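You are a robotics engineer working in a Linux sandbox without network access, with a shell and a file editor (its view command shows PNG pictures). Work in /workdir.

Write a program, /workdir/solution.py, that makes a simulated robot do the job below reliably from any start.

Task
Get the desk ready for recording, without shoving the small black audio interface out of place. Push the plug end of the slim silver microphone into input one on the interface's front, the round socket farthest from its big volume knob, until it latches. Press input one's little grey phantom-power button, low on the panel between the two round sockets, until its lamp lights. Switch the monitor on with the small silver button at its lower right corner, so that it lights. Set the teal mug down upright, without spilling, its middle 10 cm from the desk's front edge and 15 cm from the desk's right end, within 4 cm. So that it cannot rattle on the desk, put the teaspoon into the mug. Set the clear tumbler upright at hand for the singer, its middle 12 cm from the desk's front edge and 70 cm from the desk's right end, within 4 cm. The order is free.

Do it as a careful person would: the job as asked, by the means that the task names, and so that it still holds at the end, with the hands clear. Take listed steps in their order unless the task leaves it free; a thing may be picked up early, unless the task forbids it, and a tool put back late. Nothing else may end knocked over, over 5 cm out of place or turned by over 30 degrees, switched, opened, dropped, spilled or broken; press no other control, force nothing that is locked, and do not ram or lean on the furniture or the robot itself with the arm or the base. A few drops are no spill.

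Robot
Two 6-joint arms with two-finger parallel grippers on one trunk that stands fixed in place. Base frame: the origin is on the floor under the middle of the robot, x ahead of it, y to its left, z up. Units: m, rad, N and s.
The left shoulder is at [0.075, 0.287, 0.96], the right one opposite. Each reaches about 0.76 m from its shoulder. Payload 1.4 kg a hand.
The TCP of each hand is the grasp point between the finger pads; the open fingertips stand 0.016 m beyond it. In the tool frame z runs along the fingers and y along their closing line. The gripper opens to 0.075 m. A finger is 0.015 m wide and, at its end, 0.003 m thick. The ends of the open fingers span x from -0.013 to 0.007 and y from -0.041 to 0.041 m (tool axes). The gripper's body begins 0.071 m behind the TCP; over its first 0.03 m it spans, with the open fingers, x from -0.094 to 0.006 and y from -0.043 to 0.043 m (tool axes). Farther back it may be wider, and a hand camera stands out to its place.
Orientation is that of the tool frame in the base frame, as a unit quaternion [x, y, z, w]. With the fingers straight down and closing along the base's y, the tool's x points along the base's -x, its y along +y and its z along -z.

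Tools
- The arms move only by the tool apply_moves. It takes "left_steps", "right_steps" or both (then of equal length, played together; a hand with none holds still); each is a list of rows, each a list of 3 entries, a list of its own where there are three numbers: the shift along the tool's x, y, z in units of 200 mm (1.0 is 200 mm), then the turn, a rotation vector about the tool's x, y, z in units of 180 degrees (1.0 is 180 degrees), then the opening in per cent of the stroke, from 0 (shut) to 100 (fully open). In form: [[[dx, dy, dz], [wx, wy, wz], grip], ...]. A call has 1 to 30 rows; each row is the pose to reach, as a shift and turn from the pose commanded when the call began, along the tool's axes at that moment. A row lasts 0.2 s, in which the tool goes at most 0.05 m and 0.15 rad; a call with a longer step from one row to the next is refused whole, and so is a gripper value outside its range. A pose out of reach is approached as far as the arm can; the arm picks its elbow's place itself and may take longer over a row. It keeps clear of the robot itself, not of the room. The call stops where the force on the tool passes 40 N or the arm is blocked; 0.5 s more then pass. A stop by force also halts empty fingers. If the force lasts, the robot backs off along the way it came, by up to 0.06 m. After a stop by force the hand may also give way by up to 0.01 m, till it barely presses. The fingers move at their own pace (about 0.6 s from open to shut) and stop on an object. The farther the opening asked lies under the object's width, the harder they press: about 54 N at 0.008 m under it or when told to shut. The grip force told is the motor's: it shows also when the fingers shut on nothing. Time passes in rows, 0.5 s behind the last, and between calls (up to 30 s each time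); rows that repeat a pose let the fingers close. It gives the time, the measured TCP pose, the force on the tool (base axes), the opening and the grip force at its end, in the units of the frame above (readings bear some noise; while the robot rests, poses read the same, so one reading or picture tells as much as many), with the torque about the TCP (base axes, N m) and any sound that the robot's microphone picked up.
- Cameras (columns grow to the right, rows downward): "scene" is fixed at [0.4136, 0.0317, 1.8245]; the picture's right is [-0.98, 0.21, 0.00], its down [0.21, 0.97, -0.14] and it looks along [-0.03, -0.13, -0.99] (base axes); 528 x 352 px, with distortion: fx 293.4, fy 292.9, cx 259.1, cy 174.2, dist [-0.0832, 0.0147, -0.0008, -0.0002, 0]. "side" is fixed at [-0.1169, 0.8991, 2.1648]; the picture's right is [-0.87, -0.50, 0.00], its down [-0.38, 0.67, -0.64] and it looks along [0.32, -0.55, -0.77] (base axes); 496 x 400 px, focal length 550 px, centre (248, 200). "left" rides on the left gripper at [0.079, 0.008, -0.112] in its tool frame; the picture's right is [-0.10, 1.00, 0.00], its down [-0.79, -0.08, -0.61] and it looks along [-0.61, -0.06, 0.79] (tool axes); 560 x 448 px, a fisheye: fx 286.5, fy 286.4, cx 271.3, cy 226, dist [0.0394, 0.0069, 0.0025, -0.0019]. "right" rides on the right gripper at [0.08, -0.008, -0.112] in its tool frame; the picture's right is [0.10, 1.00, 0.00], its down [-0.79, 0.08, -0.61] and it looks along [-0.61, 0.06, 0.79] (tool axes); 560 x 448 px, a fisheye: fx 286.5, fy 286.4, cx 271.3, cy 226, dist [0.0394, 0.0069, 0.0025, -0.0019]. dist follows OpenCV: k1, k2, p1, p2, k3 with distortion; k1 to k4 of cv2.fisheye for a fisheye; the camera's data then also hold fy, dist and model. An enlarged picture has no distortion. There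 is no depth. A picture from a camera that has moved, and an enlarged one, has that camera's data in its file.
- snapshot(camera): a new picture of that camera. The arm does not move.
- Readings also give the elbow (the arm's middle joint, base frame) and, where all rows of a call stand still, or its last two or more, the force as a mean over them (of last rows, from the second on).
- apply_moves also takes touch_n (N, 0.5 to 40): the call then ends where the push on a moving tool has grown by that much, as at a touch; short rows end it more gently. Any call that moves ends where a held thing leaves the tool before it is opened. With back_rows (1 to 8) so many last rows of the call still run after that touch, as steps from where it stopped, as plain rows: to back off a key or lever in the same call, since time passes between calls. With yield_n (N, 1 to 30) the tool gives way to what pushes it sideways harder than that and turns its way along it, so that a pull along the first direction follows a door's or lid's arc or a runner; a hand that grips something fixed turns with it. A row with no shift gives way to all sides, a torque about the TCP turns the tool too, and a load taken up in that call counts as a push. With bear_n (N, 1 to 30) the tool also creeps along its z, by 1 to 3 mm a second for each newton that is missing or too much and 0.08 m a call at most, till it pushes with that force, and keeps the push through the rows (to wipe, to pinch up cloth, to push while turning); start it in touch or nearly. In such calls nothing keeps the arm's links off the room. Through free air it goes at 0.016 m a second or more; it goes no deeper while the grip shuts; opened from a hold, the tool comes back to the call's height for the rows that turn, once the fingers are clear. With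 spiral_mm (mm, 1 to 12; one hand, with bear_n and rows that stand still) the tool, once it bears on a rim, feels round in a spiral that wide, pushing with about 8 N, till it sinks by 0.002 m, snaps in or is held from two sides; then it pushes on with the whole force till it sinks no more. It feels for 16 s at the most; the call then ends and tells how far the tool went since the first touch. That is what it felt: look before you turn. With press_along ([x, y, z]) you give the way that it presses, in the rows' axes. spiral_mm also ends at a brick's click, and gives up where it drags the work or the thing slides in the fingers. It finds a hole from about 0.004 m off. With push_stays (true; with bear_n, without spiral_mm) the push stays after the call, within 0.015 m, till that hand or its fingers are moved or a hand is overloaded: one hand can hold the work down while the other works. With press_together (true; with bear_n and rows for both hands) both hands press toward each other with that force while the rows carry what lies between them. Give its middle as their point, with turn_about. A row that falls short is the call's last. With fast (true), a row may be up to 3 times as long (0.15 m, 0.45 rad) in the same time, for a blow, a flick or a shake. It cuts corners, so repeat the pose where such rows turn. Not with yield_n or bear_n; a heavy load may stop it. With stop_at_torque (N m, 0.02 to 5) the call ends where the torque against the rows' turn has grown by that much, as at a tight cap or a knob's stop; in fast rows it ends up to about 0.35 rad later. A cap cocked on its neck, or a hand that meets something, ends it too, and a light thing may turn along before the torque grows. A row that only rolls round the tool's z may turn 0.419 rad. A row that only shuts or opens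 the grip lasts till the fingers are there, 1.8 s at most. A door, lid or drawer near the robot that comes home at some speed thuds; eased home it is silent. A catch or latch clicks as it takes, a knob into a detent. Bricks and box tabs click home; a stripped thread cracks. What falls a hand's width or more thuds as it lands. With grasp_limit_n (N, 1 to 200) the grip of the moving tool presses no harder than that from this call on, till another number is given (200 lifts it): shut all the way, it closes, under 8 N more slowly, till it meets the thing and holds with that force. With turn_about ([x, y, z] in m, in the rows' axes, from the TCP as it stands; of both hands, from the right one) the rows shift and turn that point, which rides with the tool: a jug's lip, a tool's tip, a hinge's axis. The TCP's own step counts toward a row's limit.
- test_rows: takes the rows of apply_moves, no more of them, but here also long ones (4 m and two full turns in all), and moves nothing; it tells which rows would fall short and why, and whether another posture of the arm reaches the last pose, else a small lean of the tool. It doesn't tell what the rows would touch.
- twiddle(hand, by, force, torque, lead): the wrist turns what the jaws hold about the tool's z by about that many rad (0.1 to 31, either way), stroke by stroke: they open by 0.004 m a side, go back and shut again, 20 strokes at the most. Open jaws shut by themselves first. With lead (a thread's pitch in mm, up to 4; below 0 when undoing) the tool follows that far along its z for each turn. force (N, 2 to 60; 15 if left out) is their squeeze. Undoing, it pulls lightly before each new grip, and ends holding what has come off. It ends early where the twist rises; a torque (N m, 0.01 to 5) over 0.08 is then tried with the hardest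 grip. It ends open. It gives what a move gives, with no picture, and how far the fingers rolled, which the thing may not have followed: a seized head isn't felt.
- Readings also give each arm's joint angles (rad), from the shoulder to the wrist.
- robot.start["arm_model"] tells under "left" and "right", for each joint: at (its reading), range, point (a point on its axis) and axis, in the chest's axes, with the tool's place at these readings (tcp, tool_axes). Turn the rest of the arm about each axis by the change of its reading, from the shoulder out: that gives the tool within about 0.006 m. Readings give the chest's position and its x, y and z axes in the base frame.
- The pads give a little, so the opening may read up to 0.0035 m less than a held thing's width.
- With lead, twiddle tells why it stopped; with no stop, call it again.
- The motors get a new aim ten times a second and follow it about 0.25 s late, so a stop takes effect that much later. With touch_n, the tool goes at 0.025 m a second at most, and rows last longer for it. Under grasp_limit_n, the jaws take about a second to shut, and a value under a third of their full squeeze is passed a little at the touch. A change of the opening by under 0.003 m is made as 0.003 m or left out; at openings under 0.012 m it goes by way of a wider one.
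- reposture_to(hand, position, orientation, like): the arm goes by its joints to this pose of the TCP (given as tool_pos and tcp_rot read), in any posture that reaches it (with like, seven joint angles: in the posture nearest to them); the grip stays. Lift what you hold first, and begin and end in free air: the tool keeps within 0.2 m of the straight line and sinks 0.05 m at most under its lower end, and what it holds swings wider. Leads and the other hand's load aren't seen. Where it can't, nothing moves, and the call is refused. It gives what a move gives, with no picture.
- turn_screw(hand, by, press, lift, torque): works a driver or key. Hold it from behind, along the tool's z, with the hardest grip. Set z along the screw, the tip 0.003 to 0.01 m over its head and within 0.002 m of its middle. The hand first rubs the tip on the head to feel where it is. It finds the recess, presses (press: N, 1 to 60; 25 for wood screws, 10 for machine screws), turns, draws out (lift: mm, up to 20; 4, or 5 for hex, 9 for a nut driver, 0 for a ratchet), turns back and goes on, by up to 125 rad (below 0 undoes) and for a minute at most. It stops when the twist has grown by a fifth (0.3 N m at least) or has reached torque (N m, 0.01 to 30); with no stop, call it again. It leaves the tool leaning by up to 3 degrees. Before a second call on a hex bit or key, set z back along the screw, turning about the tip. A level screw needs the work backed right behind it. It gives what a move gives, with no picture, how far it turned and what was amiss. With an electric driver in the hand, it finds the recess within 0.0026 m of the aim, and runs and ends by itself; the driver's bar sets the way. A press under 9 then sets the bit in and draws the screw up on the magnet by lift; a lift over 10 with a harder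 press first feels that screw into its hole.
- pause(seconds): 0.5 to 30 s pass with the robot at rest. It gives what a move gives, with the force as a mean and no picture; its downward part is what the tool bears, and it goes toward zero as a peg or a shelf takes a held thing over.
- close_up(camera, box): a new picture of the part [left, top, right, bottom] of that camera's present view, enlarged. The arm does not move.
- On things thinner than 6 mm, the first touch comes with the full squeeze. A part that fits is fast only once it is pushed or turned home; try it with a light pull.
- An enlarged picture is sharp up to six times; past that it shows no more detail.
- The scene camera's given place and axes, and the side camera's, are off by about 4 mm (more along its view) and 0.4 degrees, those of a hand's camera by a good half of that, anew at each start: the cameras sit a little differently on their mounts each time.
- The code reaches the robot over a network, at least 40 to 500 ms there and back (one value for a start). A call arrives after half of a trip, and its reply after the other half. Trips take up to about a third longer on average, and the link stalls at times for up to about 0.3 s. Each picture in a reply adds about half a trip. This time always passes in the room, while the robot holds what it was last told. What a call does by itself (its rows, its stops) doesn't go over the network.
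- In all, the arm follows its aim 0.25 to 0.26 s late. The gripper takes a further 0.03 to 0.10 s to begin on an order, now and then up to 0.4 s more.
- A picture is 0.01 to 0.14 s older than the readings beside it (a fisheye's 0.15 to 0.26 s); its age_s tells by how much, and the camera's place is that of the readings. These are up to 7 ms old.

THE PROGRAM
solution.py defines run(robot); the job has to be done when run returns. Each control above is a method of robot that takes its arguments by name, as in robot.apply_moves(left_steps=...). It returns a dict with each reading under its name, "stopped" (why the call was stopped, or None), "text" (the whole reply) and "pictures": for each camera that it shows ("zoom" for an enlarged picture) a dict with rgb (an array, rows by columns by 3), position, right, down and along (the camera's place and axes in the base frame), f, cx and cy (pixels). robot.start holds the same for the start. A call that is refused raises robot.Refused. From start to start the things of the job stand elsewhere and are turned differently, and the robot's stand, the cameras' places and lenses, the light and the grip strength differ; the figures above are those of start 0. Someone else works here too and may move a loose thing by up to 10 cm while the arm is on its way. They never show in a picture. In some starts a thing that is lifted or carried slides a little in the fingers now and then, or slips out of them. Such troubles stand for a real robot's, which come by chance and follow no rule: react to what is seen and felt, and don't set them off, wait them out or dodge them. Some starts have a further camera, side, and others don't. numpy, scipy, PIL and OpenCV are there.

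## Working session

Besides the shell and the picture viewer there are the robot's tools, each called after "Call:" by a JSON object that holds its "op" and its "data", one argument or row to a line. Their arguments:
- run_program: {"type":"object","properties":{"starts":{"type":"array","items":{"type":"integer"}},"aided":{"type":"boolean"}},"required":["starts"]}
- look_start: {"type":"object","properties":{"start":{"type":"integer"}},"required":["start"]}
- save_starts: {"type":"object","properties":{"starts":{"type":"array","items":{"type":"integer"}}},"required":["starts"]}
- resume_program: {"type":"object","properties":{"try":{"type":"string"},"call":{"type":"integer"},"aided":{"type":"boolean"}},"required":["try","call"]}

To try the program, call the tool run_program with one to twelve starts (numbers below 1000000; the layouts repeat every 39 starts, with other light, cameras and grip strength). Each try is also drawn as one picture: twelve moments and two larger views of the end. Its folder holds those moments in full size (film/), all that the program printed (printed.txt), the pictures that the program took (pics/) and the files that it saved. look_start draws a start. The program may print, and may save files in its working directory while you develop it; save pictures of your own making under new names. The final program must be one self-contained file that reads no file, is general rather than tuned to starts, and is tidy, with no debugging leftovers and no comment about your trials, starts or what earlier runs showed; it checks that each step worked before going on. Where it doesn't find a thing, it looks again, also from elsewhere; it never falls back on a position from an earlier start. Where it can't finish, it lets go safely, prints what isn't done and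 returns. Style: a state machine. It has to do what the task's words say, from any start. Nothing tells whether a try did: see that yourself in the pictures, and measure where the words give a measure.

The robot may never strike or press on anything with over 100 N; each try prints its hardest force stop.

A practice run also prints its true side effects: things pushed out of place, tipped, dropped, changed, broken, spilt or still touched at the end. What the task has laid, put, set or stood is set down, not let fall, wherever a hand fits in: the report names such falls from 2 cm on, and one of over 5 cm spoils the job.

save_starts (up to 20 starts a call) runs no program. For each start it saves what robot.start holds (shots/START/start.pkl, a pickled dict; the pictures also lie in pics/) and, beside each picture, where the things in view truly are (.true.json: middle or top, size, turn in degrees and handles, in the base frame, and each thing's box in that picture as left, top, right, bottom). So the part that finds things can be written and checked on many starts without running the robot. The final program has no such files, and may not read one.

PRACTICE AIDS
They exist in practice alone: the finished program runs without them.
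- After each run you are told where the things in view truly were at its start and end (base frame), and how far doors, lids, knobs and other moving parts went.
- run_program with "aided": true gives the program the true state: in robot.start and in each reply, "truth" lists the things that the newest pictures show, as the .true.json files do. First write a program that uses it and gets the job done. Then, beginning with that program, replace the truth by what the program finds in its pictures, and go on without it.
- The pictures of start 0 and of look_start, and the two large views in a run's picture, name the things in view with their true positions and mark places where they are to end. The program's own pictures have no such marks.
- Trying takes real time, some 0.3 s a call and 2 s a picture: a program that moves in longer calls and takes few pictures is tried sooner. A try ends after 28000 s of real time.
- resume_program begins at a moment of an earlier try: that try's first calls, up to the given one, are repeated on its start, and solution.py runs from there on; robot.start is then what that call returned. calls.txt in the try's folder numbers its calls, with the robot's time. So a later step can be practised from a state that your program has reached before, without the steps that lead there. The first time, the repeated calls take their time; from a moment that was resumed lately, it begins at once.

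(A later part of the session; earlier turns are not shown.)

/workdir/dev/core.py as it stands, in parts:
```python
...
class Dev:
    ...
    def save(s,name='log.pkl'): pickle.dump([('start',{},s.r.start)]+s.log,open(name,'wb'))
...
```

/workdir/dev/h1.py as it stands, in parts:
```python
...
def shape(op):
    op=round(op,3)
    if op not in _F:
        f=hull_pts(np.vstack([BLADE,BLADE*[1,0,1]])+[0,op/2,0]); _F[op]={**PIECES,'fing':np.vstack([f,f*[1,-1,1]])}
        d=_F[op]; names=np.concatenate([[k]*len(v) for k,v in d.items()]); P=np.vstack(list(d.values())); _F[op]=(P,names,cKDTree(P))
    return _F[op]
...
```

Call:
{"op": "run_program", "data": {
  "starts": [0,2,6,11,13,16,17,18,27,28],
  "aided": true
}}

```text
start 0: the program ran to its end; ended at 259 s after 114 calls; force stops 0; side effects: none; picture: runs/077_start0/film.png
truly, at the start (base frame, m): audio interface middle [0.555, -0.057, 0.761], turned -84.0 degrees; mug middle [0.394, -0.339, 0.775], turned 103.0 degrees; desk front top [0.385, 0.25, 0.728], turned -90.0 degrees; teaspoon middle [0.336, -0.147, 0.735], turned 14.0 degrees; tumbler middle [0.449, 0.307, 0.774], turned -91.0 degrees; condenser microphone middle [0.332, 0.2, 0.738], turned -90.0 degrees; input one gain knob middle [0.48, 0.003, 0.78], turned to 0.0 degrees (shut 0.0, open 270.0); input two gain knob middle [0.484, -0.04, 0.781], turned to 0.0 degrees (shut 0.0, open 270.0); monitor mix knob middle [0.487, -0.059, 0.78], turned to 135.0 degrees (shut 0.0, open 270.0); main volume knob middle [0.492, -0.129, 0.776], turned to 45.0 degrees (shut 0.0, open 270.0); memory card middle [0.546, 0.182, 0.729], turned -78.0 degrees; headphone volume knob middle [0.497, -0.158, 0.783], turned to 0.0 degrees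 (shut 0.0, open 270.0); headphone plug middle [0.502, -0.158, 0.755], turned -84.0 degrees
truly, at the end (base frame, m): audio interface middle [0.572, -0.05, 0.751], turned -105.0 degrees; mug middle [0.394, -0.339, 0.775], turned 103.0 degrees; desk front top [0.385, 0.25, 0.728], turned -90.0 degrees; teaspoon middle [0.336, -0.147, 0.735], turned 14.0 degrees; tumbler middle [0.449, 0.307, 0.774], turned -91.0 degrees; headphone volume knob middle [0.479, -0.124, 0.761], turned to 0.0 degrees (shut 0.0, open 270.0); main volume knob middle [0.486, -0.096, 0.754], turned to 45.0 degrees (shut 0.0, open 270.0); headphone plug middle [0.488, -0.136, 0.741], turned -107.0 degrees; input one gain knob middle [0.521, 0.033, 0.759], turned to 0.0 degrees (shut 0.0, open 270.0); memory card middle [0.546, 0.182, 0.729], turned -78.0 degrees; condenser microphone middle [0.332, 0.2, 0.738], turned -90.0 degrees; headphone cord middle [0.768, -0.11, 0.732]; usb stick middle [0.629, 0.178, 0.732], turned -105.0 degrees; audio cable middle [0.711, -0.219, 0.579]; sponge middle [0.704, -0.356, 0.744]; keypad zero key middle [0.583, 0.284, 0.736], slid to -0.0 (shut 0.0, open 0.002)
truly, parts that move: input one gain knob turns from 0 (shut) to 270 (open) degrees: 0 at the start, 0 to 0 on the way, 0 at the end; input two gain knob turns from 0 (shut) to 270 (open) degrees: 0 at the start, 0 to 0 on the way, 0 at the end; monitor mix knob turns from 0 (shut) to 270 (open) degrees: 135 at the start, 135 to 135 on the way, 135 at the end; main volume knob turns from 0 (shut) to 270 (open) degrees: 45 at the start, 45 to 45 on the way, 45 at the end; headphone volume knob turns from 0 (shut) to 270 (open) degrees: 0 at the start, 0 to 0 on the way, 0 at the end; monitor power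 button slides from 0 (shut) to 2 (open) mm: -0 at the start, -0 to -0 on the way, -0 at the end; right speaker power switch turns from -11 (shut) to 11 (open) degrees: -11 at the start, -11 to -11 on the way, -11 at the end; enter key slides from 0 (shut) to 2 (open) mm: -0 at the start, -0 to -0 on the way, -0 at the end

start 2: the program ran to its end; ended at 90 s after 61 calls; force stops 0; side effects: none; picture: runs/077_start2/film.png
truly, at the start (base frame, m): audio interface middle [0.605, -0.107, 0.761], turned -84.0 degrees; mug middle [0.557, -0.417, 0.775], turned -16.0 degrees; desk front top [0.435, 0.2, 0.728], turned -90.0 degrees; teaspoon middle [0.419, -0.235, 0.735], turned -77.0 degrees; tumbler middle [0.534, 0.169, 0.774], turned 1.0 degrees; condenser microphone middle [0.382, 0.15, 0.738], turned -90.0 degrees; monitor mix knob middle [0.537, -0.109, 0.78], turned to 135.0 degrees (shut 0.0, open 270.0); main volume knob middle [0.542, -0.179, 0.776], turned to 45.0 degrees (shut 0.0, open 270.0); input two gain knob middle [0.534, -0.09, 0.781], turned to 0.0 degrees (shut 0.0, open 270.0); headphone volume knob middle [0.547, -0.208, 0.783], turned to 0.0 degrees (shut 0.0, open 270.0); input one gain knob middle [0.53, -0.047, 0.78], turned to 0.0 degrees (shut 0.0, open 270.0); headphone plug middle [0.552, -0.208, 0.755], turned -84.0 degrees; memory card middle [0.596, 0.132, 0.729], turned -78.0 degrees
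truly, at the end (base frame, m): audio interface middle [0.605, -0.111, 0.761], turned -84.0 degrees; mug middle [0.557, -0.417, 0.775], turned -16.0 degrees; desk front top [0.435, 0.2, 0.728], turned -90.0 degrees; teaspoon middle [0.419, -0.235, 0.735], turned -77.0 degrees; tumbler middle [0.534, 0.169, 0.774], turned 1.0 degrees; monitor mix knob middle [0.537, -0.114, 0.78], turned to 135.0 degrees (shut 0.0, open 270.0); main volume knob middle [0.543, -0.184, 0.775], turned to 0.0 degrees (shut 0.0, open 270.0); input two gain knob middle [0.534, -0.095, 0.78], turned to 0.0 degrees (shut 0.0, open 270.0); headphone plug middle [0.553, -0.212, 0.755], turned -86.0 degrees; headphone volume knob middle [0.547, -0.213, 0.783], turned to 0.0 degrees (shut 0.0, open 270.0); input one gain knob middle [0.529, -0.052, 0.78], turned to 0.0 degrees (shut 0.0, open 270.0); memory card middle [0.596, 0.132, 0.729], turned -78.0 degrees; condenser microphone middle [0.382, 0.15, 0.738], turned -90.0 degrees; headphone cord middle [0.823, -0.159, 0.731]; usb stick middle [0.679, 0.128, 0.732], turned -105.0 degrees; audio cable middle [0.761, -0.261, 0.58]
truly, parts that move: monitor mix knob turns from 0 (shut) to 270 (open) degrees: 135 at the start, 135 to 135 on the way, 135 at the end; main volume knob turns from 0 (shut) to 270 (open) degrees: 45 at the start, -0 to 45 on the way, 0 at the end; input two gain knob turns from 0 (shut) to 270 (open) degrees: 0 at the start, 0 to 0 on the way, 0 at the end; headphone volume knob turns from 0 (shut) to 270 (open) degrees: 0 at the start, 0 to 0 on the way, 0 at the end; input one gain knob turns from 0 (shut) to 270 (open) degrees: 0 at the start, 0 to 0 on the way, 0 at the end; monitor power button slides from 0 (shut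) to 2 (open) mm: -0 at the start, -0 to -0 on the way, -0 at the end; input one phantom power button slides from 0 (shut) to 2 (open) mm: -0 at the start, -0 to -0 on the way, -0 at the end; right speaker power switch turns from -11 (shut) to 11 (open) degrees: -11 at the start, -11 to -11 on the way, -11 at the end

start 6: the program ran to its end; ended at 137 s after 76 calls; force stops 0; side effects: none; picture: runs/077_start6/film.png
truly, at the start (base frame, m): audio interface middle [0.605, -0.057, 0.761], turned -84.0 degrees; mug middle [0.487, -0.361, 0.775], turned -130.0 degrees; desk front top [0.435, 0.25, 0.728], turned -90.0 degrees; teaspoon middle [0.358, -0.213, 0.735], turned 5.0 degrees; tumbler middle [0.481, 0.279, 0.774], turned -109.0 degrees; condenser microphone middle [0.382, 0.2, 0.738], turned -90.0 degrees; input one gain knob middle [0.53, 0.003, 0.78], turned to 0.0 degrees (shut 0.0, open 270.0); monitor mix knob middle [0.537, -0.058, 0.78], turned to 135.0 degrees (shut 0.0, open 270.0); input two gain knob middle [0.534, -0.04, 0.781], turned to 0.0 degrees (shut 0.0, open 270.0); main volume knob middle [0.542, -0.129, 0.776], turned to 45.0 degrees (shut 0.0, open 270.0); headphone volume knob middle [0.547, -0.158, 0.783], turned to 0.0 degrees (shut 0.0, open 270.0); headphone plug middle [0.552, -0.158, 0.755], turned -84.0 degrees
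truly, at the end (base frame, m): audio interface middle [0.603, -0.111, 0.752], turned -63.0 degrees; mug middle [0.487, -0.361, 0.775], turned -130.0 degrees; desk front top [0.435, 0.25, 0.728], turned -90.0 degrees; teaspoon middle [0.358, -0.213, 0.735], turned 5.0 degrees; tumbler middle [0.481, 0.279, 0.774], turned -109.0 degrees; input one gain knob middle [0.509, -0.084, 0.759], turned to 0.0 degrees (shut 0.0, open 270.0); input two gain knob middle [0.529, -0.122, 0.76], turned to 0.0 degrees (shut 0.0, open 270.0); input two phantom power button middle [0.533, -0.12, 0.743], slid to -0.0 (shut 0.0, open 0.002); monitor mix knob middle [0.538, -0.139, 0.76], turned to 135.0 degrees (shut 0.0, open 270.0); main volume knob middle [0.569, -0.202, 0.756], turned to 48.6 degrees (shut 0.0, open 270.0); headphone plug middle [0.588, -0.216, 0.742], turned -63.0 degrees; headphone volume knob middle [0.583, -0.228, 0.764], turned to 0.0 degrees (shut 0.0, open 270.0); memory card middle [0.596, 0.182, 0.729], turned -78.0 degrees; condenser microphone middle [0.382, 0.2, 0.738], turned -90.0 degrees; usb stick middle [0.679, 0.178, 0.732], turned -105.0 degrees; headphone cord middle [0.828, -0.113, 0.731]
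truly, parts that move: input one gain knob turns from 0 (shut) to 270 (open) degrees: 0 at the start, 0 to 0 on the way, 0 at the end; monitor mix knob turns from 0 (shut) to 270 (open) degrees: 135 at the start, 135 to 135 on the way, 135 at the end; input two gain knob turns from 0 (shut) to 270 (open) degrees: 0 at the start, 0 to 0 on the way, 0 at the end; main volume knob turns from 0 (shut) to 270 (open) degrees: 45 at the start, 44.3 to 48.7 on the way, 48.6 at the end; headphone volume knob turns from 0 (shut) to 270 (open) degrees: 0 at the start, 0 to 0 on the way, 0 at the end; monitor power button slides from 0 (shut) to 2 (open) mm: -0 at the start, -0 to -0 on the way, -0 at the end; input one phantom power button slides from 0 (shut) to 2 (open) mm: -0 at the start, -0 to -0 on the way, -0 at the end; right speaker power switch turns from -11 (shut) to 11 (open) degrees: -11 at the start, -11 to -11 on the way, -11 at the end
", line 376, in glide
    self.play(poses + poses[-1:] * rest)
    ~~~~~~~~~^^^^^^^^^^^^^^^^^^^^^^^^^^^
  File "solution.py", line 360, in play
    raise Setback(f"the {self.side} arm stopped early: {reply['stopped'] or 'out of reach'}")
<run_path>.Setback: the right arm stopped early: out of reach

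start 11: the program ran to its end; ended at 170 s after 83 calls; force stops 1, the hardest at 40 N; side effects: none; picture: runs/077_start11/film.png
truly, at the start (base frame, m): audio interface middle [0.655, -0.057, 0.761], turned -84.0 degrees; mug middle [0.424, -0.318, 0.775], turned 165.0 degrees; desk front top [0.485, 0.25, 0.728], turned -90.0 degrees; teaspoon middle [0.413, -0.222, 0.735], turned 11.0 degrees; tumbler middle [0.526, 0.374, 0.774], turned 73.0 degrees; condenser microphone middle [0.432, 0.2, 0.738], turned -90.0 degrees; headphone volume knob middle [0.597, -0.158, 0.783], turned to 0.0 degrees (shut 0.0, open 270.0); main volume knob middle [0.592, -0.129, 0.776], turned to 45.0 degrees (shut 0.0, open 270.0); monitor mix knob middle [0.587, -0.059, 0.78], turned to 135.0 degrees (shut 0.0, open 270.0); input two gain knob middle [0.584, -0.04, 0.781], turned to 0.0 degrees (shut 0.0, open 270.0); headphone plug middle [0.602, -0.158, 0.755], turned -84.0 degrees; input one gain knob middle [0.58, 0.003, 0.78], turned to 0.0 degrees (shut 0.0, open 270.0)
truly, at the end (base frame, m): audio interface middle [0.655, -0.059, 0.761], turned -83.0 degrees; mug middle [0.424, -0.318, 0.775], turned 165.0 degrees; desk front top [0.485, 0.25, 0.728], turned -90.0 degrees; teaspoon middle [0.413, -0.222, 0.735], turned 11.0 degrees; tumbler middle [0.526, 0.374, 0.774], turned 73.0 degrees; monitor mix knob middle [0.586, -0.061, 0.78], turned to 135.0 degrees (shut 0.0, open 270.0); main volume knob middle [0.593, -0.132, 0.776], turned to 45.0 degrees (shut 0.0, open 270.0); input two gain knob middle [0.584, -0.043, 0.781], turned to 0.0 degrees (shut 0.0, open 270.0); headphone plug middle [0.603, -0.16, 0.755], turned -83.0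 degrees; headphone volume knob middle [0.598, -0.161, 0.783], turned to 0.0 degrees (shut 0.0, open 270.0); input one gain knob middle [0.579, 0.0, 0.78], turned to 0.0 degrees (shut 0.0, open 270.0); memory card middle [0.646, 0.182, 0.729], turned -78.0 degrees; condenser microphone middle [0.432, 0.2, 0.738], turned -90.0 degrees; usb stick middle [0.729, 0.178, 0.732], turned -105.0 degrees; headphone cord middle [0.873, -0.109, 0.731]; audio cable middle [0.811, -0.21, 0.58]
truly, parts that move: headphone volume knob turns from 0 (shut) to 270 (open) degrees: 0 at the start, 0 to 0 on the way, 0 at the end; main volume knob turns from 0 (shut) to 270 (open) degrees: 45 at the start, 45 to 45 on the way, 45 at the end; monitor mix knob turns from 0 (shut) to 270 (open) degrees: 135 at the start, 135 to 135 on the way, 135 at the end; input two gain knob turns from 0 (shut) to 270 (open) degrees: 0 at the start, 0 to 0 on the way, 0 at the end; input one gain knob turns from 0 (shut) to 270 (open) degrees: 0 at the start, 0 to 0 on the way, 0 at the end; right speaker power switch turns from -11 (shut) to 11 (open) degrees: -11 at the start, -11 to -11 on the way, -11 at the end; enter key slides from 0 (shut) to 2 (open) mm: -0 at the start, -0 to -0 on the way, -0 at the end; metronome pendulum turns from 0 (shut) to 32 (open) degrees: 0 at the start, 0 to 0 on the way, 0 at the end

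start 13: the program ran to its end; ended at 144 s after 78 calls; force stops 0; side effects: none; picture: runs/077_start13/film.png
truly, at the start (base frame, m): audio interface middle [0.555, -0.057, 0.761], turned -84.0 degrees; mug middle [0.419, -0.352, 0.775], turned 156.0 degrees; desk front top [0.385, 0.25, 0.728], turned -90.0 degrees; teaspoon middle [0.323, -0.232, 0.735], turned 153.0 degrees; tumbler middle [0.495, 0.368, 0.774], turned -2.0 degrees; condenser microphone middle [0.332, 0.2, 0.738], turned -90.0 degrees; input one gain knob middle [0.48, 0.003, 0.78], turned to 0.0 degrees (shut 0.0, open 270.0); input two gain knob middle [0.484, -0.04, 0.781], turned to 0.0 degrees (shut 0.0, open 270.0); monitor mix knob middle [0.487, -0.058, 0.78], turned to 135.0 degrees (shut 0.0, open 270.0); main volume knob middle [0.492, -0.129, 0.776], turned to 45.0 degrees (shut 0.0, open 270.0); memory card middle [0.546, 0.182, 0.729], turned -78.0 degrees; headphone plug middle [0.502, -0.158, 0.755], turned -84.0 degrees
truly, at the end (base frame, m): audio interface middle [0.552, -0.061, 0.759], turned -83.0 degrees; mug middle [0.419, -0.352, 0.775], turned 156.0 degrees; desk front top [0.385, 0.25, 0.728], turned -90.0 degrees; teaspoon middle [0.323, -0.232, 0.735], turned 153.0 degrees; tumbler middle [0.495, 0.368, 0.774], turned -2.0 degrees; monitor mix knob middle [0.483, -0.065, 0.776], turned to 135.0 degrees (shut 0.0, open 270.0); main volume knob middle [0.49, -0.135, 0.771], turned to 45.0 degrees (shut 0.0, open 270.0); input two gain knob middle [0.48, -0.046, 0.776], turned to 0.0 degrees (shut 0.0, open 270.0); headphone plug middle [0.501, -0.159, 0.752], turned -87.0 degrees; input one gain knob middle [0.475, -0.003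, 0.776], turned to 0.0 degrees (shut 0.0, open 270.0); memory card middle [0.546, 0.182, 0.729], turned -78.0 degrees; condenser microphone middle [0.332, 0.2, 0.738], turned -90.0 degrees; headphone cord middle [0.773, -0.107, 0.731]; usb stick middle [0.629, 0.178, 0.732], turned -105.0 degrees; audio cable middle [0.711, -0.21, 0.58]; sponge middle [0.704, -0.356, 0.744]
truly, parts that move: input one gain knob turns from 0 (shut) to 270 (open) degrees: 0 at the start, 0 to 0 on the way, 0 at the end; input two gain knob turns from 0 (shut) to 270 (open) degrees: 0 at the start, 0 to 0 on the way, 0 at the end; monitor mix knob turns from 0 (shut) to 270 (open) degrees: 135 at the start, 135 to 135 on the way, 135 at the end; main volume knob turns from 0 (shut) to 270 (open) degrees: 45 at the start, 45 to 45 on the way, 45 at the end; right speaker power switch turns from -11 (shut) to 11 (open) degrees: -11 at the start, -11 to -11 on the way, -11 at the end; keypad minus key slides from 0 (shut) to 2 (open) mm: -0 at the start, -0 to -0 on the way, -0 at the end; headphone volume knob turns from 0 (shut) to 270 (open) degrees: 0 at the start, 0 to 0 on the way, 0 at the end; metronome pendulum turns from 0 (shut) to 32 (open) degrees: 0 at the start, 0 to 0 on the way, 0 at the end

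start 16: the program ran to its end; ended at 184 s after 88 calls; force stops 0; side effects: none; picture: runs/077_start16/film.png
truly, at the start (base frame, m): audio interface middle [0.555, -0.107, 0.761], turned -84.0 degrees; mug middle [0.452, -0.349, 0.775], turned -132.0 degrees; desk front top [0.385, 0.2, 0.728], turned -90.0 degrees; teaspoon middle [0.331, -0.072, 0.735], turned 115.0 degrees; tumbler middle [0.491, 0.185, 0.774], turned -94.0 degrees; condenser microphone middle [0.332, 0.15, 0.738], turned -90.0 degrees; monitor mix knob middle [0.487, -0.109, 0.78], turned to 135.0 degrees (shut 0.0, open 270.0); headphone volume knob middle [0.497, -0.208, 0.783], turned to 0.0 degrees (shut 0.0, open 270.0); main volume knob middle [0.492, -0.179, 0.776], turned to 45.0 degrees (shut 0.0, open 270.0); input two gain knob middle [0.484, -0.09, 0.781], turned to 0.0 degrees (shut 0.0, open 270.0); input one gain knob middle [0.48, -0.047, 0.78], turned to 0.0 degrees (shut 0.0, open 270.0); headphone plug middle [0.502, -0.208, 0.755], turned -84.0 degrees; memory card middle [0.546, 0.132, 0.729], turned -78.0 degrees; enter key middle [0.584, 0.19, 0.736], slid to -0.0 (shut 0.0, open 0.002); keypad point key middle [0.584, 0.208, 0.736], slid to -0.0 (shut 0.0, open 0.002); right speaker power switch middle [0.72, -0.183, 1.109], turned to -11.0 degrees (shut -11.0, open 11.0)
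truly, at the end (base frame, m): audio interface middle [0.638, -0.131, 0.752], turned -113.0 degrees; mug middle [0.452, -0.349, 0.775], turned -132.0 degrees; desk front top [0.385, 0.2, 0.728], turned -90.0 degrees; teaspoon middle [0.331, -0.072, 0.735], turned 115.0 degrees; tumbler middle [0.491, 0.185, 0.774], turned -94.0 degrees; headphone volume knob middle [0.535, -0.19, 0.762], turned to 0.0 degrees (shut 0.0, open 270.0); main volume knob middle [0.546, -0.163, 0.755], turned to 45.0 degrees (shut 0.0, open 270.0); headphone plug middle [0.541, -0.203, 0.743], turned -115.0 degrees; monitor mix knob middle [0.575, -0.098, 0.759], turned to 135.0 degrees (shut 0.0, open 270.0); input two gain knob middle [0.582, -0.081, 0.76], turned to 0.2 degrees (shut 0.0, open 270.0); input two phantom power button middle [0.587, -0.083, 0.742], slid to -0.0 (shut 0.0, open 0.002); memory card middle [0.546, 0.132, 0.729], turned -78.0 degrees; condenser microphone middle [0.332, 0.15, 0.738], turned -90.0 degrees; usb stick middle [0.629, 0.128, 0.732], turned -105.0 degrees; headphone cord middle [0.778, -0.16, 0.731]; audio cable middle [0.716, -0.279, 0.576]
truly, parts that move: monitor mix knob turns from 0 (shut) to 270 (open) degrees: 135 at the start, 135 to 135 on the way, 135 at the end; headphone volume knob turns from 0 (shut) to 270 (open) degrees: 0 at the start, 0 to 0 on the way, 0 at the end; main volume knob turns from 0 (shut) to 270 (open) degrees: 45 at the start, 45 to 45 on the way, 45 at the end; input two gain knob turns from 0 (shut) to 270 (open) degrees: 0 at the start, 0 to 1.3 on the way, 0.2 at the end; input one gain knob turns from 0 (shut) to 270 (open) degrees: 0 at the start, 0 to 0 on the way, 0 at the end; enter key slides from 0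 (shut) to 2 (open) mm: -0 at the start, -0 to -0 on the way, -0 at the end; keypad point key slides from 0 (shut) to 2 (open) mm: -0 at the start, -0 to -0 on the way, -0 at the end; right speaker power switch turns from -11 (shut) to 11 (open) degrees: -11 at the start, -11 to -11 on the way, -11 at the end

start 17: the program ran to its end; ended at 101 s after 65 calls; force stops 0; side effects: none; picture: runs/077_start17/film.png
truly, at the start (base frame, m): audio interface middle [0.605, -0.107, 0.761], turned -84.0 degrees; mug middle [0.457, -0.402, 0.775], turned -83.0 degrees; desk front top [0.435, 0.2, 0.728], turned -90.0 degrees; teaspoon middle [0.399, -0.193, 0.735], turned -68.0 degrees; tumbler middle [0.55, 0.369, 0.774], turned 164.0 degrees; condenser microphone middle [0.382, 0.15, 0.738], turned -90.0 degrees; monitor mix knob middle [0.537, -0.109, 0.78], turned to 135.0 degrees (shut 0.0, open 270.0); input two gain knob middle [0.534, -0.09, 0.781], turned to 0.0 degrees (shut 0.0, open 270.0); input one gain knob middle [0.53, -0.047, 0.78], turned to 0.0 degrees (shut 0.0, open 270.0); main volume knob middle [0.542, -0.179, 0.776], turned to 45.0 degrees (shut 0.0, open 270.0); headphone volume knob middle [0.547, -0.208, 0.783], turned to 0.0 degrees (shut 0.0, open 270.0); headphone plug middle [0.552, -0.208, 0.755], turned -84.0 degrees; memory card middle [0.596, 0.132, 0.729], turned -78.0 degrees
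truly, at the end (base frame, m): audio interface middle [0.604, -0.108, 0.761], turned -83.0 degrees; mug middle [0.444, -0.421, 0.775], turned -111.0 degrees; desk front top [0.435, 0.2, 0.728], turned -90.0 degrees; teaspoon middle [0.399, -0.193, 0.735], turned -68.0 degrees; tumbler middle [0.55, 0.369, 0.774], turned 164.0 degrees
truly, parts that move: monitor mix knob turns from 0 (shut) to 270 (open) degrees: 135 at the start, 135 to 135 on the way, 135 at the end; input two gain knob turns from 0 (shut) to 270 (open) degrees: 0 at the start, 0 to 0 on the way, 0 at the end; input one gain knob turns from 0 (shut) to 270 (open) degrees: 0 at the start, 0 to 0 on the way, 0 at the end; main volume knob turns from 0 (shut) to 270 (open) degrees: 45 at the start, 45 to 45 on the way, 45 at the end; headphone volume knob turns from 0 (shut) to 270 (open) degrees: 0 at the start, 0 to 0 on the way, 0 at the end; right speaker power switch turns from -11 (shut) to 11 (open) degrees: -11 at the start, -11 to -11 on the way, -11 at the end; enter key slides from 0 (shut) to 2 (open) mm: -0 at the start, -0 to -0 on the way, -0 at the end; keypad equals key slides from 0 (shut) to 2 (open) mm: -0 at the start, -0 to -0 on the way, -0 at the end

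start 18: the program ran to its end; ended at 109 s after 55 calls; force stops 0; side effects: interface is still touched; picture: runs/077_start18/film.png
truly, at the start (base frame, m): audio interface middle [0.605, -0.007, 0.761], turned -84.0 degrees; mug middle [0.433, -0.293, 0.775], turned -92.0 degrees; desk front top [0.435, 0.3, 0.728], turned -90.0 degrees; teaspoon middle [0.377, -0.151, 0.735], turned 154.0 degrees; tumbler middle [0.524, 0.33, 0.774], turned -156.0 degrees; condenser microphone middle [0.382, 0.25, 0.738], turned -90.0 degrees; input one gain knob middle [0.53, 0.053, 0.78], turned to 0.0 degrees (shut 0.0, open 270.0); input two gain knob middle [0.534, 0.01, 0.781], turned to 0.0 degrees (shut 0.0, open 270.0); monitor mix knob middle [0.537, -0.009, 0.78], turned to 135.0 degrees (shut 0.0, open 270.0); memory card middle [0.596, 0.232, 0.729], turned -78.0 degrees; main volume knob middle [0.542, -0.079, 0.776], turned to 45.0 degrees (shut 0.0, open 270.0); headphone volume knob middle [0.547, -0.108, 0.783], turned to 0.0 degrees (shut 0.0, open 270.0)
truly, at the end (base frame, m): audio interface middle [0.601, -0.006, 0.751], turned -86.0 degrees; mug middle [0.433, -0.293, 0.775], turned -92.0 degrees; desk front top [0.435, 0.3, 0.728], turned -90.0 degrees; teaspoon middle [0.377, -0.151, 0.735], turned 154.0 degrees; tumbler middle [0.524, 0.33, 0.774], turned -156.0 degrees; monitor mix knob middle [0.53, -0.007, 0.759], turned to 135.0 degrees (shut 0.0, open 270.0); input two gain knob middle [0.528, 0.012, 0.759], turned to 0.0 degrees (shut 0.0, open 270.0); main volume knob middle [0.535, -0.078, 0.754], turned to 45.0 degrees (shut 0.0, open 270.0); input two phantom power button middle [0.533, 0.012, 0.742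], slid to -0.0 (shut 0.0, open 0.002); input one gain knob middle [0.525, 0.055, 0.759], turned to 0.0 degrees (shut 0.0, open 270.0); headphone cord middle [0.824, -0.064, 0.731]; audio cable middle [0.761, -0.16, 0.58]; headphones middle [0.886, -0.027, 0.765], turned -100.0 degrees; wooden speaker stand middle [0.902, -0.017, 0.805], turned -100.0 degrees; metronome stop slide middle [0.84, -0.269, 0.751], slid to 0.0 (shut 0.0, open 0.02); sponge middle [0.754, -0.306, 0.744]
truly, parts that move: input one gain knob turns from 0 (shut) to 270 (open) degrees: 0 at the start, 0 to 0 on the way, 0 at the end; input two gain knob turns from 0 (shut) to 270 (open) degrees: 0 at the start, 0 to 0 on the way, 0 at the end; monitor mix knob turns from 0 (shut) to 270 (open) degrees: 135 at the start, 135 to 135 on the way, 135 at the end; main volume knob turns from 0 (shut) to 270 (open) degrees: 45 at the start, 45 to 45 on the way, 45 at the end; headphone volume knob turns from 0 (shut) to 270 (open) degrees: 0 at the start, 0 to 0 on the way, 0 at the end; monitor power button slides from 0 (shut) to 2 (open) mm: -0 at the start, -0 to -0 on the way, -0 at the end; right speaker power switch turns from -11 (shut) to 11 (open) degrees: -11 at the start, -11 to -11 on the way, -11 at the end; enter key slides from 0 (shut) to 2 (open) mm: -0 at the start, -0 to -0 on the way, -0 at the end
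xcept Setback as e: note('SB',e); bear_on_lid(arm,panel,8)
                                       ~~~~~~~~~~~^^^^^^^^^^^^^
  File "solution.py", line 1917, in bear_on_lid
    raise Setback("the hand cannot bear on the interface's lid")
<run_path>.Setback: the hand cannot bear on the interface's lid

start 27: the program ran to its end; ended at 157 s after 90 calls; force stops 0; side effects: none; picture: runs/077_start27/film.png
truly, at the start (base frame, m): audio interface middle [0.555, -0.057, 0.761], turned -84.0 degrees; mug middle [0.419, -0.328, 0.775], turned -145.0 degrees; desk front top [0.385, 0.25, 0.728], turned -90.0 degrees; teaspoon middle [0.314, -0.057, 0.735], turned 164.0 degrees; tumbler middle [0.458, 0.39, 0.774], turned -168.0 degrees; condenser microphone middle [0.332, 0.2, 0.738], turned -90.0 degrees; headphone volume knob middle [0.497, -0.158, 0.783], turned to 0.0 degrees (shut 0.0, open 270.0); main volume knob middle [0.492, -0.129, 0.776], turned to 45.0 degrees (shut 0.0, open 270.0); monitor mix knob middle [0.487, -0.059, 0.78], turned to 135.0 degrees (shut 0.0, open 270.0); input two gain knob middle [0.484, -0.04, 0.781], turned to 0.0 degrees (shut 0.0, open 270.0); headphone plug middle [0.502, -0.158, 0.755], turned -84.0 degrees; memory card middle [0.546, 0.182, 0.729], turned -78.0 degrees; enter key middle [0.584, 0.24, 0.736], slid to -0.0 (shut 0.0, open 0.002); keypad point key middle [0.584, 0.258, 0.736], slid to -0.0 (shut 0.0, open 0.002); keypad zero key middle [0.583, 0.284, 0.736], slid to -0.0 (shut 0.0, open 0.002); keypad equals key middle [0.603, 0.241, 0.738], slid to -0.0 (shut 0.0, open 0.002)
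truly, at the end (base frame, m): audio interface middle [0.62, -0.06, 0.751], turned -108.0 degrees; mug middle [0.419, -0.328, 0.775], turned -145.0 degrees; desk front top [0.385, 0.25, 0.728], turned -90.0 degrees; teaspoon middle [0.314, -0.057, 0.735], turned 164.0 degrees; tumbler middle [0.458, 0.39, 0.774], turned -168.0 degrees; main volume knob middle [0.531, -0.1, 0.755], turned to 45.0 degrees (shut 0.0, open 270.0); headphone volume knob middle [0.522, -0.127, 0.762], turned to 0.0 degrees (shut 0.0, open 270.0); headphone plug middle [0.53, -0.14, 0.742], turned -110.0 degrees; monitor mix knob middle [0.554, -0.032, 0.759], turned to 135.0 degrees (shut 0.0, open 270.0); memory card middle [0.546, 0.182, 0.729], turned -78.0 degrees; condenser microphone middle [0.332, 0.2, 0.738], turned -90.0 degrees; usb stick middle [0.629, 0.178, 0.732], turned -105.0 degrees; headphone cord middle [0.777, -0.107, 0.731]; audio cable middle [0.715, -0.222, 0.578]; enter key middle [0.584, 0.24, 0.736], slid to -0.0 (shut 0.0, open 0.002); keypad equals key middle [0.603, 0.241, 0.738], slid to -0.0 (shut 0.0, open 0.002)
truly, parts that move: headphone volume knob turns from 0 (shut) to 270 (open) degrees: 0 at the start, 0 to 0 on the way, 0 at the end; main volume knob turns from 0 (shut) to 270 (open) degrees: 45 at the start, 45 to 45 on the way, 45 at the end; monitor mix knob turns from 0 (shut) to 270 (open) degrees: 135 at the start, 135 to 135 on the way, 135 at the end; input two gain knob turns from 0 (shut) to 270 (open) degrees: 0 at the start, 0 to 0.1 on the way, 0.1 at the end; enter key slides from 0 (shut) to 2 (open) mm: -0 at the start, -0 to -0 on the way, -0 at the end; keypad point key slides from 0 (shut) to 2 (open) mm: -0 at the start, -0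 to -0 on the way, -0 at the end; keypad zero key slides from 0 (shut) to 2 (open) mm: -0 at the start, -0 to -0 on the way, -0 at the end; keypad equals key slides from 0 (shut) to 2 (open) mm: -0 at the start, -0 to -0 on the way, -0 at the end

start 28: the program ran to its end; ended at 125 s after 84 calls; force stops 0; side effects: none; picture: runs/077_start28/film.png
truly, at the start (base frame, m): audio interface middle [0.609, -0.061, 0.761], turned -79.0 degrees; mug middle [0.511, -0.31, 0.775], turned -53.0 degrees; desk front top [0.435, 0.25, 0.728], turned -90.0 degrees; teaspoon middle [0.351, -0.207, 0.735], turned -66.0 degrees; tumbler middle [0.545, 0.291, 0.774], turned 93.0 degrees; condenser microphone middle [0.382, 0.2, 0.738], turned -90.0 degrees; input one gain knob middle [0.528, -0.008, 0.779], turned to 0.0 degrees (shut 0.0, open 270.0); monitor mix knob middle [0.541, -0.069, 0.779], turned to 135.0 degrees (shut 0.0, open 270.0); main volume knob middle [0.553, -0.139, 0.776], turned to 45.0 degrees (shut 0.0, open 270.0); headphone volume knob middle [0.56, -0.167, 0.783], turned to 0.0 degrees (shut 0.0, open 270.0); headphone plug middle [0.565, -0.167, 0.755], turned -79.0 degrees; memory card middle [0.596, 0.182, 0.729], turned -78.0 degrees; enter key middle [0.634, 0.24, 0.736], slid to -0.0 (shut 0.0, open 0.002)
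truly, at the end (base frame, m): audio interface middle [0.606, -0.077, 0.752], turned -71.0 degrees; mug middle [0.511, -0.31, 0.775], turned -53.0 degrees; desk front top [0.435, 0.25, 0.728], turned -90.0 degrees; teaspoon middle [0.351, -0.207, 0.735], turned -66.0 degrees; tumbler middle [0.545, 0.291, 0.774], turned 93.0 degrees; monitor mix knob middle [0.537, -0.095, 0.76], turned to 136.5 degrees (shut 0.0, open 270.0); input two gain knob middle [0.531, -0.077, 0.76], turned to 0.0 degrees (shut 0.0, open 270.0); input two phantom power button middle [0.536, -0.076, 0.743], slid to -0.0 (shut 0.0, open 0.002); main volume knob middle [0.559, -0.163, 0.756], turned to 36.9 degrees (shut 0.0, open 270.0); headphone volume knob middle [0.569, -0.19, 0.763], turned to 0.0 degrees (shut 0.0, open 270.0); headphone plug middle [0.577, -0.178, 0.742], turned -72.0 degrees; memory card middle [0.596, 0.182, 0.729], turned -78.0 degrees; condenser microphone middle [0.382, 0.2, 0.738], turned -90.0 degrees; headphone cord middle [0.827, -0.102, 0.731]; audio cable middle [0.73, -0.25, 0.56]; sponge middle [0.75, -0.355, 0.744]
truly, parts that move: input one gain knob turns from 0 (shut) to 270 (open) degrees: 0 at the start, 0 to 0 on the way, 0 at the end; monitor mix knob turns from 0 (shut) to 270 (open) degrees: 135 at the start, 135 to 136.5 on the way, 136.5 at the end; main volume knob turns from 0 (shut) to 270 (open) degrees: 45 at the start, 36.9 to 45 on the way, 36.9 at the end; headphone volume knob turns from 0 (shut) to 270 (open) degrees: 0 at the start, 0 to 0 on the way, 0 at the end; enter key slides from 0 (shut) to 2 (open) mm: -0 at the start, -0 to -0 on the way, -0 at the end; monitor power button slides from 0 (shut) to 2 (open) mm: -0 at the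 start, -0 to -0 on the way, -0 at the end; right speaker power switch turns from -11 (shut) to 11 (open) degrees: -11 at the start, -11 to -11 on the way, -11 at the end; keypad equals key slides from 0 (shut) to 2 (open) mm: -0 at the start, -0 to -0 on the way, -0 at the end
```

```bash
cd /workdir; for s in 0 2 6 11 13 16 17 18 27 28; do echo $s $(ls runs/077_start$s/pics | grep png | tail -n +5 | sed 's/.png//' | tr '\n' ' '); done; grep -h "drag\|pic" runs/077_start{0,2,11,13}/notes.txt | cut -c1-60 | sed 's/^#[0-9]* //' | tr '\n' ';' | cut -c1-3500
```

```text
0 011_zoom 012_zoom 013_zoom 014_zoom 015_zoom 017_zoom 018_zoom 019_zoom 024_zoom 025_scene 043_zoom 044_scene 061_zoom 062_scene 143_zoom 144_scene
2 011_zoom 012_zoom 013_zoom 014_zoom 015_zoom 017_zoom 018_zoom 019_zoom 024_zoom 025_scene 041_zoom 042_scene 059_zoom 060_scene 072_zoom 073_scene
6 011_zoom 012_zoom 013_zoom 014_zoom 015_zoom 017_zoom 018_zoom 019_zoom 023_zoom 024_scene 040_zoom 041_scene 057_zoom 058_scene
11 011_zoom 012_zoom 013_zoom 014_zoom 015_zoom 017_zoom 018_zoom 019_zoom 024_zoom 025_scene 041_zoom 042_scene 060_zoom 061_scene 103_zoom 104_scene
13 011_zoom 012_zoom 013_zoom 014_zoom 015_zoom 017_zoom 018_zoom 019_zoom 023_zoom 024_scene 040_zoom 042_scene 059_zoom 060_scene 096_zoom 097_scene
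16 011_zoom 012_zoom 013_zoom 014_zoom 015_zoom 017_zoom 018_zoom 019_zoom 025_zoom 026_scene 044_zoom 045_scene 066_zoom 068_scene 111_zoom 112_scene
17 011_zoom 012_zoom 013_zoom 014_zoom 015_zoom 017_zoom 018_zoom 019_zoom 020_scene 036_scene 049_scene 079_scene
18 011_zoom 012_zoom 013_zoom 014_zoom 015_zoom 017_zoom 018_zoom 019_zoom 023_zoom 024_scene 034_zoom 035_scene 051_zoom 052_scene
27 011_zoom 012_zoom 013_zoom 014_zoom 015_zoom 016_zoom 018_zoom 019_zoom 023_zoom 024_scene 042_zoom 043_scene 063_zoom 064_scene 109_zoom 110_scene
28 011_zoom 012_zoom 013_zoom 014_zoom 015_zoom 016_zoom 018_zoom 019_zoom 024_zoom 025_scene 044_zoom 045_scene 060_zoom 061_scene 100_zoom 101_scene
t36 pic free [0. 0. 0.] <box [0.555, -0.057, 0.761] y-84;t61 pic held [-5. 3. 1.] <box [0.55, -0.054, 0.762] y-84;t64 drag 2 [-5. 3. 1.];t65 drag 3 [-5. 3. 1.];t67 drag 4 [0. 0. 0.];t69 drag 5 [0. 0. 0.];t70 drag 6 [1. 0. 0.];t72 drag 7 [1. 0. 0.];t74 drag 8 [1. 0. 0.];t76 drag 9 [1. 0. 0.];t77 drag 10 [1. 0. 0.];t80   !  stopped in row 10 (right hand): the arm was blo;t88 pic dragged [ -1.  4. -10.] <box [0.554, -0.053, 0.7;t92   !  stopped in row 11 (right hand): the arm was blo;t97 drag 5 [ -1.  4. -10.];t100   !  stopped in row 11 (right hand): the arm was bl;t106 drag 6 [ -1.  4. -10.];t110   !  stopped in row 13 (right hand): the arm was bl;t116 drag 7 [ 1.  4. -10.];t120   !  stopped in row 14 (right hand): the arm was bl;t125 drag 6.5 [ 2.  4. -10.];t129   !  stopped in row 14 (right hand): the arm was bl;t133 drag 7.5 [ 6.  5. -10.];t135   !  stopped in row 5 (right hand): the arm was blo;t141 drag 7 [ 6.  5. -10.];t146   !  stopped in row 16 (right hand): the arm was bl;t151 drag 8 [ 6.  5. -10.];t155   !  stopped in row 16 (right hand): the arm was bl;t161 drag 9 [ 7.  5. -10.];t166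   !  stopped in row 17 (right hand): the arm was bl;t170 drag 10 [ 8.  6. -10.];t175   !  stopped in row 16 (right hand): the arm was bl;t183 drag 11 [ 10.  6. -10.];t186 drag 10.5 [ 10.  6. -10.];t188   !  stopped in row 4 (right hand): the arm was blo;t193 drag 11.5 [ 10.  6. -10.];t197 drag 12.5 [ 10.  6. -10.];t202   !  stopped in row 18 (right hand): the arm was bl;t210 drag 13.5 [ 17.  5. -10.];t212   !  stopped in row 5 (right hand): the arm was blo;t217 drag 13 [ 17.  5. -10.];t222   !  stopped in row 18 (right hand): the arm was b;t230 drag 14 [ 18.  5. -10.];t233   !  stopped in row 9 (right hand): the arm was bl;t258 pic off [ 17.  7. -10.] <box [0.572, -0.05, 0.751];t33 pic free [0. 0. 0.] <box [0.605, -0.107, 0.761] y-84;t54 pic held [ 0. 0. -1.] <box [0.605, -0.107, 0.76] y-8;t55 drag 2 [ 0. 0. -1.];t57 drag 3 [0. 0. 0.];t58 drag 4 [-5. 3. 2.];t60 drag 5 [-5. 3. 1.];t62 drag 6 [-5. 3. 1.];t64 drag 7 [-5. 3. 1.];t65 drag 8 [-6. 4. 2.];t67 drag 9 [-5. 4. 2.];t70 drag 10 [-5. 4. 2.];t72 pic dragged [-5. 4. 2.] <box [0.6, -0.103, 0.763] y-;t90 pic off [ 0. -4. 0.] <box [0.605, -0.111, 0.761] y-8;t36 pic free [0. 0. 0.] <box [0.655, -0.057, 0.761] y-84;t57 pic held [-5. 3. 1.] <box [0.65, -0.054, 0.762] y-84;t60 drag 2 [-5. 3. 1.];t63 drag 3 [-5. 3. 1.];t66 drag 4 [-5. 3. 2.];t69 drag 5 [-5. 3. 2.];t71 drag 6 [-5. 3. 1.];t73 drag 7 [-5. 3. 1.];t74 drag 8 [-5. 3. 1.];t76 drag 9 [-5. 3. 1.];t77 drag 10 [ 0. -2. -1.];t79 pic dragged [ 0. -2. -1.] <box [0.655, -0.059, 0.76];t81 drag 5 [ 0. -2. -1.];t83 drag 6 [ 0. -2. -1.];t84 drag 7 [ 0. -2. 0.];t86 drag 8 [ 0. -2. 0.];t88 drag 9 [ 0. -2. 0.];t90 drag 10 [ 0. -2. 0.];t91 drag 11 [ 0. -2. 0.];t92 drag 12 [ 0. -2. 0.];t94 drag 13 [ 0. -2. 0.];t95   !  stopped in row 3 (right hand): the force on the;t99 drag 14 [ 0.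 -2. 0.];t104   !  stopped in row 18 (right hand): the arm was bl;t108 drag 15 [ 0. -2. 0.];t112   !  stopped in row 17 (right hand): the arm was bl;t116 drag 16 [ 0. -2. 0.];t121   !  stopped in row 16 (right hand): the arm was bl;t124 drag 17 [ 0. -2. 0.];t129   !  stopped in row 17 (right hand): the arm was bl;t133 drag 18 [ 0. -2. 0.];t138   !  stopped in row 18 (right hand): the arm was bl;t142 drag 19 [ 0. -2. 0.];t147   !  stopped in row 19 (right hand): the arm was bl;t150 drag 20 [ 0. -2. 0.];t170 pic off [ 0. -2. 0.] <box [0.655, -0.059, 0.761] y-;t37 pic free [0. 0. 0.] <b
```

```bash
cd /workdir && python3 - <<'E'
from PIL import Image
import numpy as np,cv2
rows=[]
for s,ns in ((0,('024','043','061')),(2,('024','041','059')),(13,('023','040','059'))):
    r=[]
    for n in ns:
        im=np.array(Image.open(f'runs/077_start{s}/pics/{n}_zoom.png').convert('RGB'))[::-1,::-1]
        im=((im/255.)**0.55*255).astype(np.uint8); h=im.shape[0]
        r.append(cv2.resize(im[h//6:h*5//6],(520,340)))
    rows.append(np.hstack(r))
Image.fromarray(np.vstack(rows)).save('/tmp/a.png')
E
```

```text
(no output)
```

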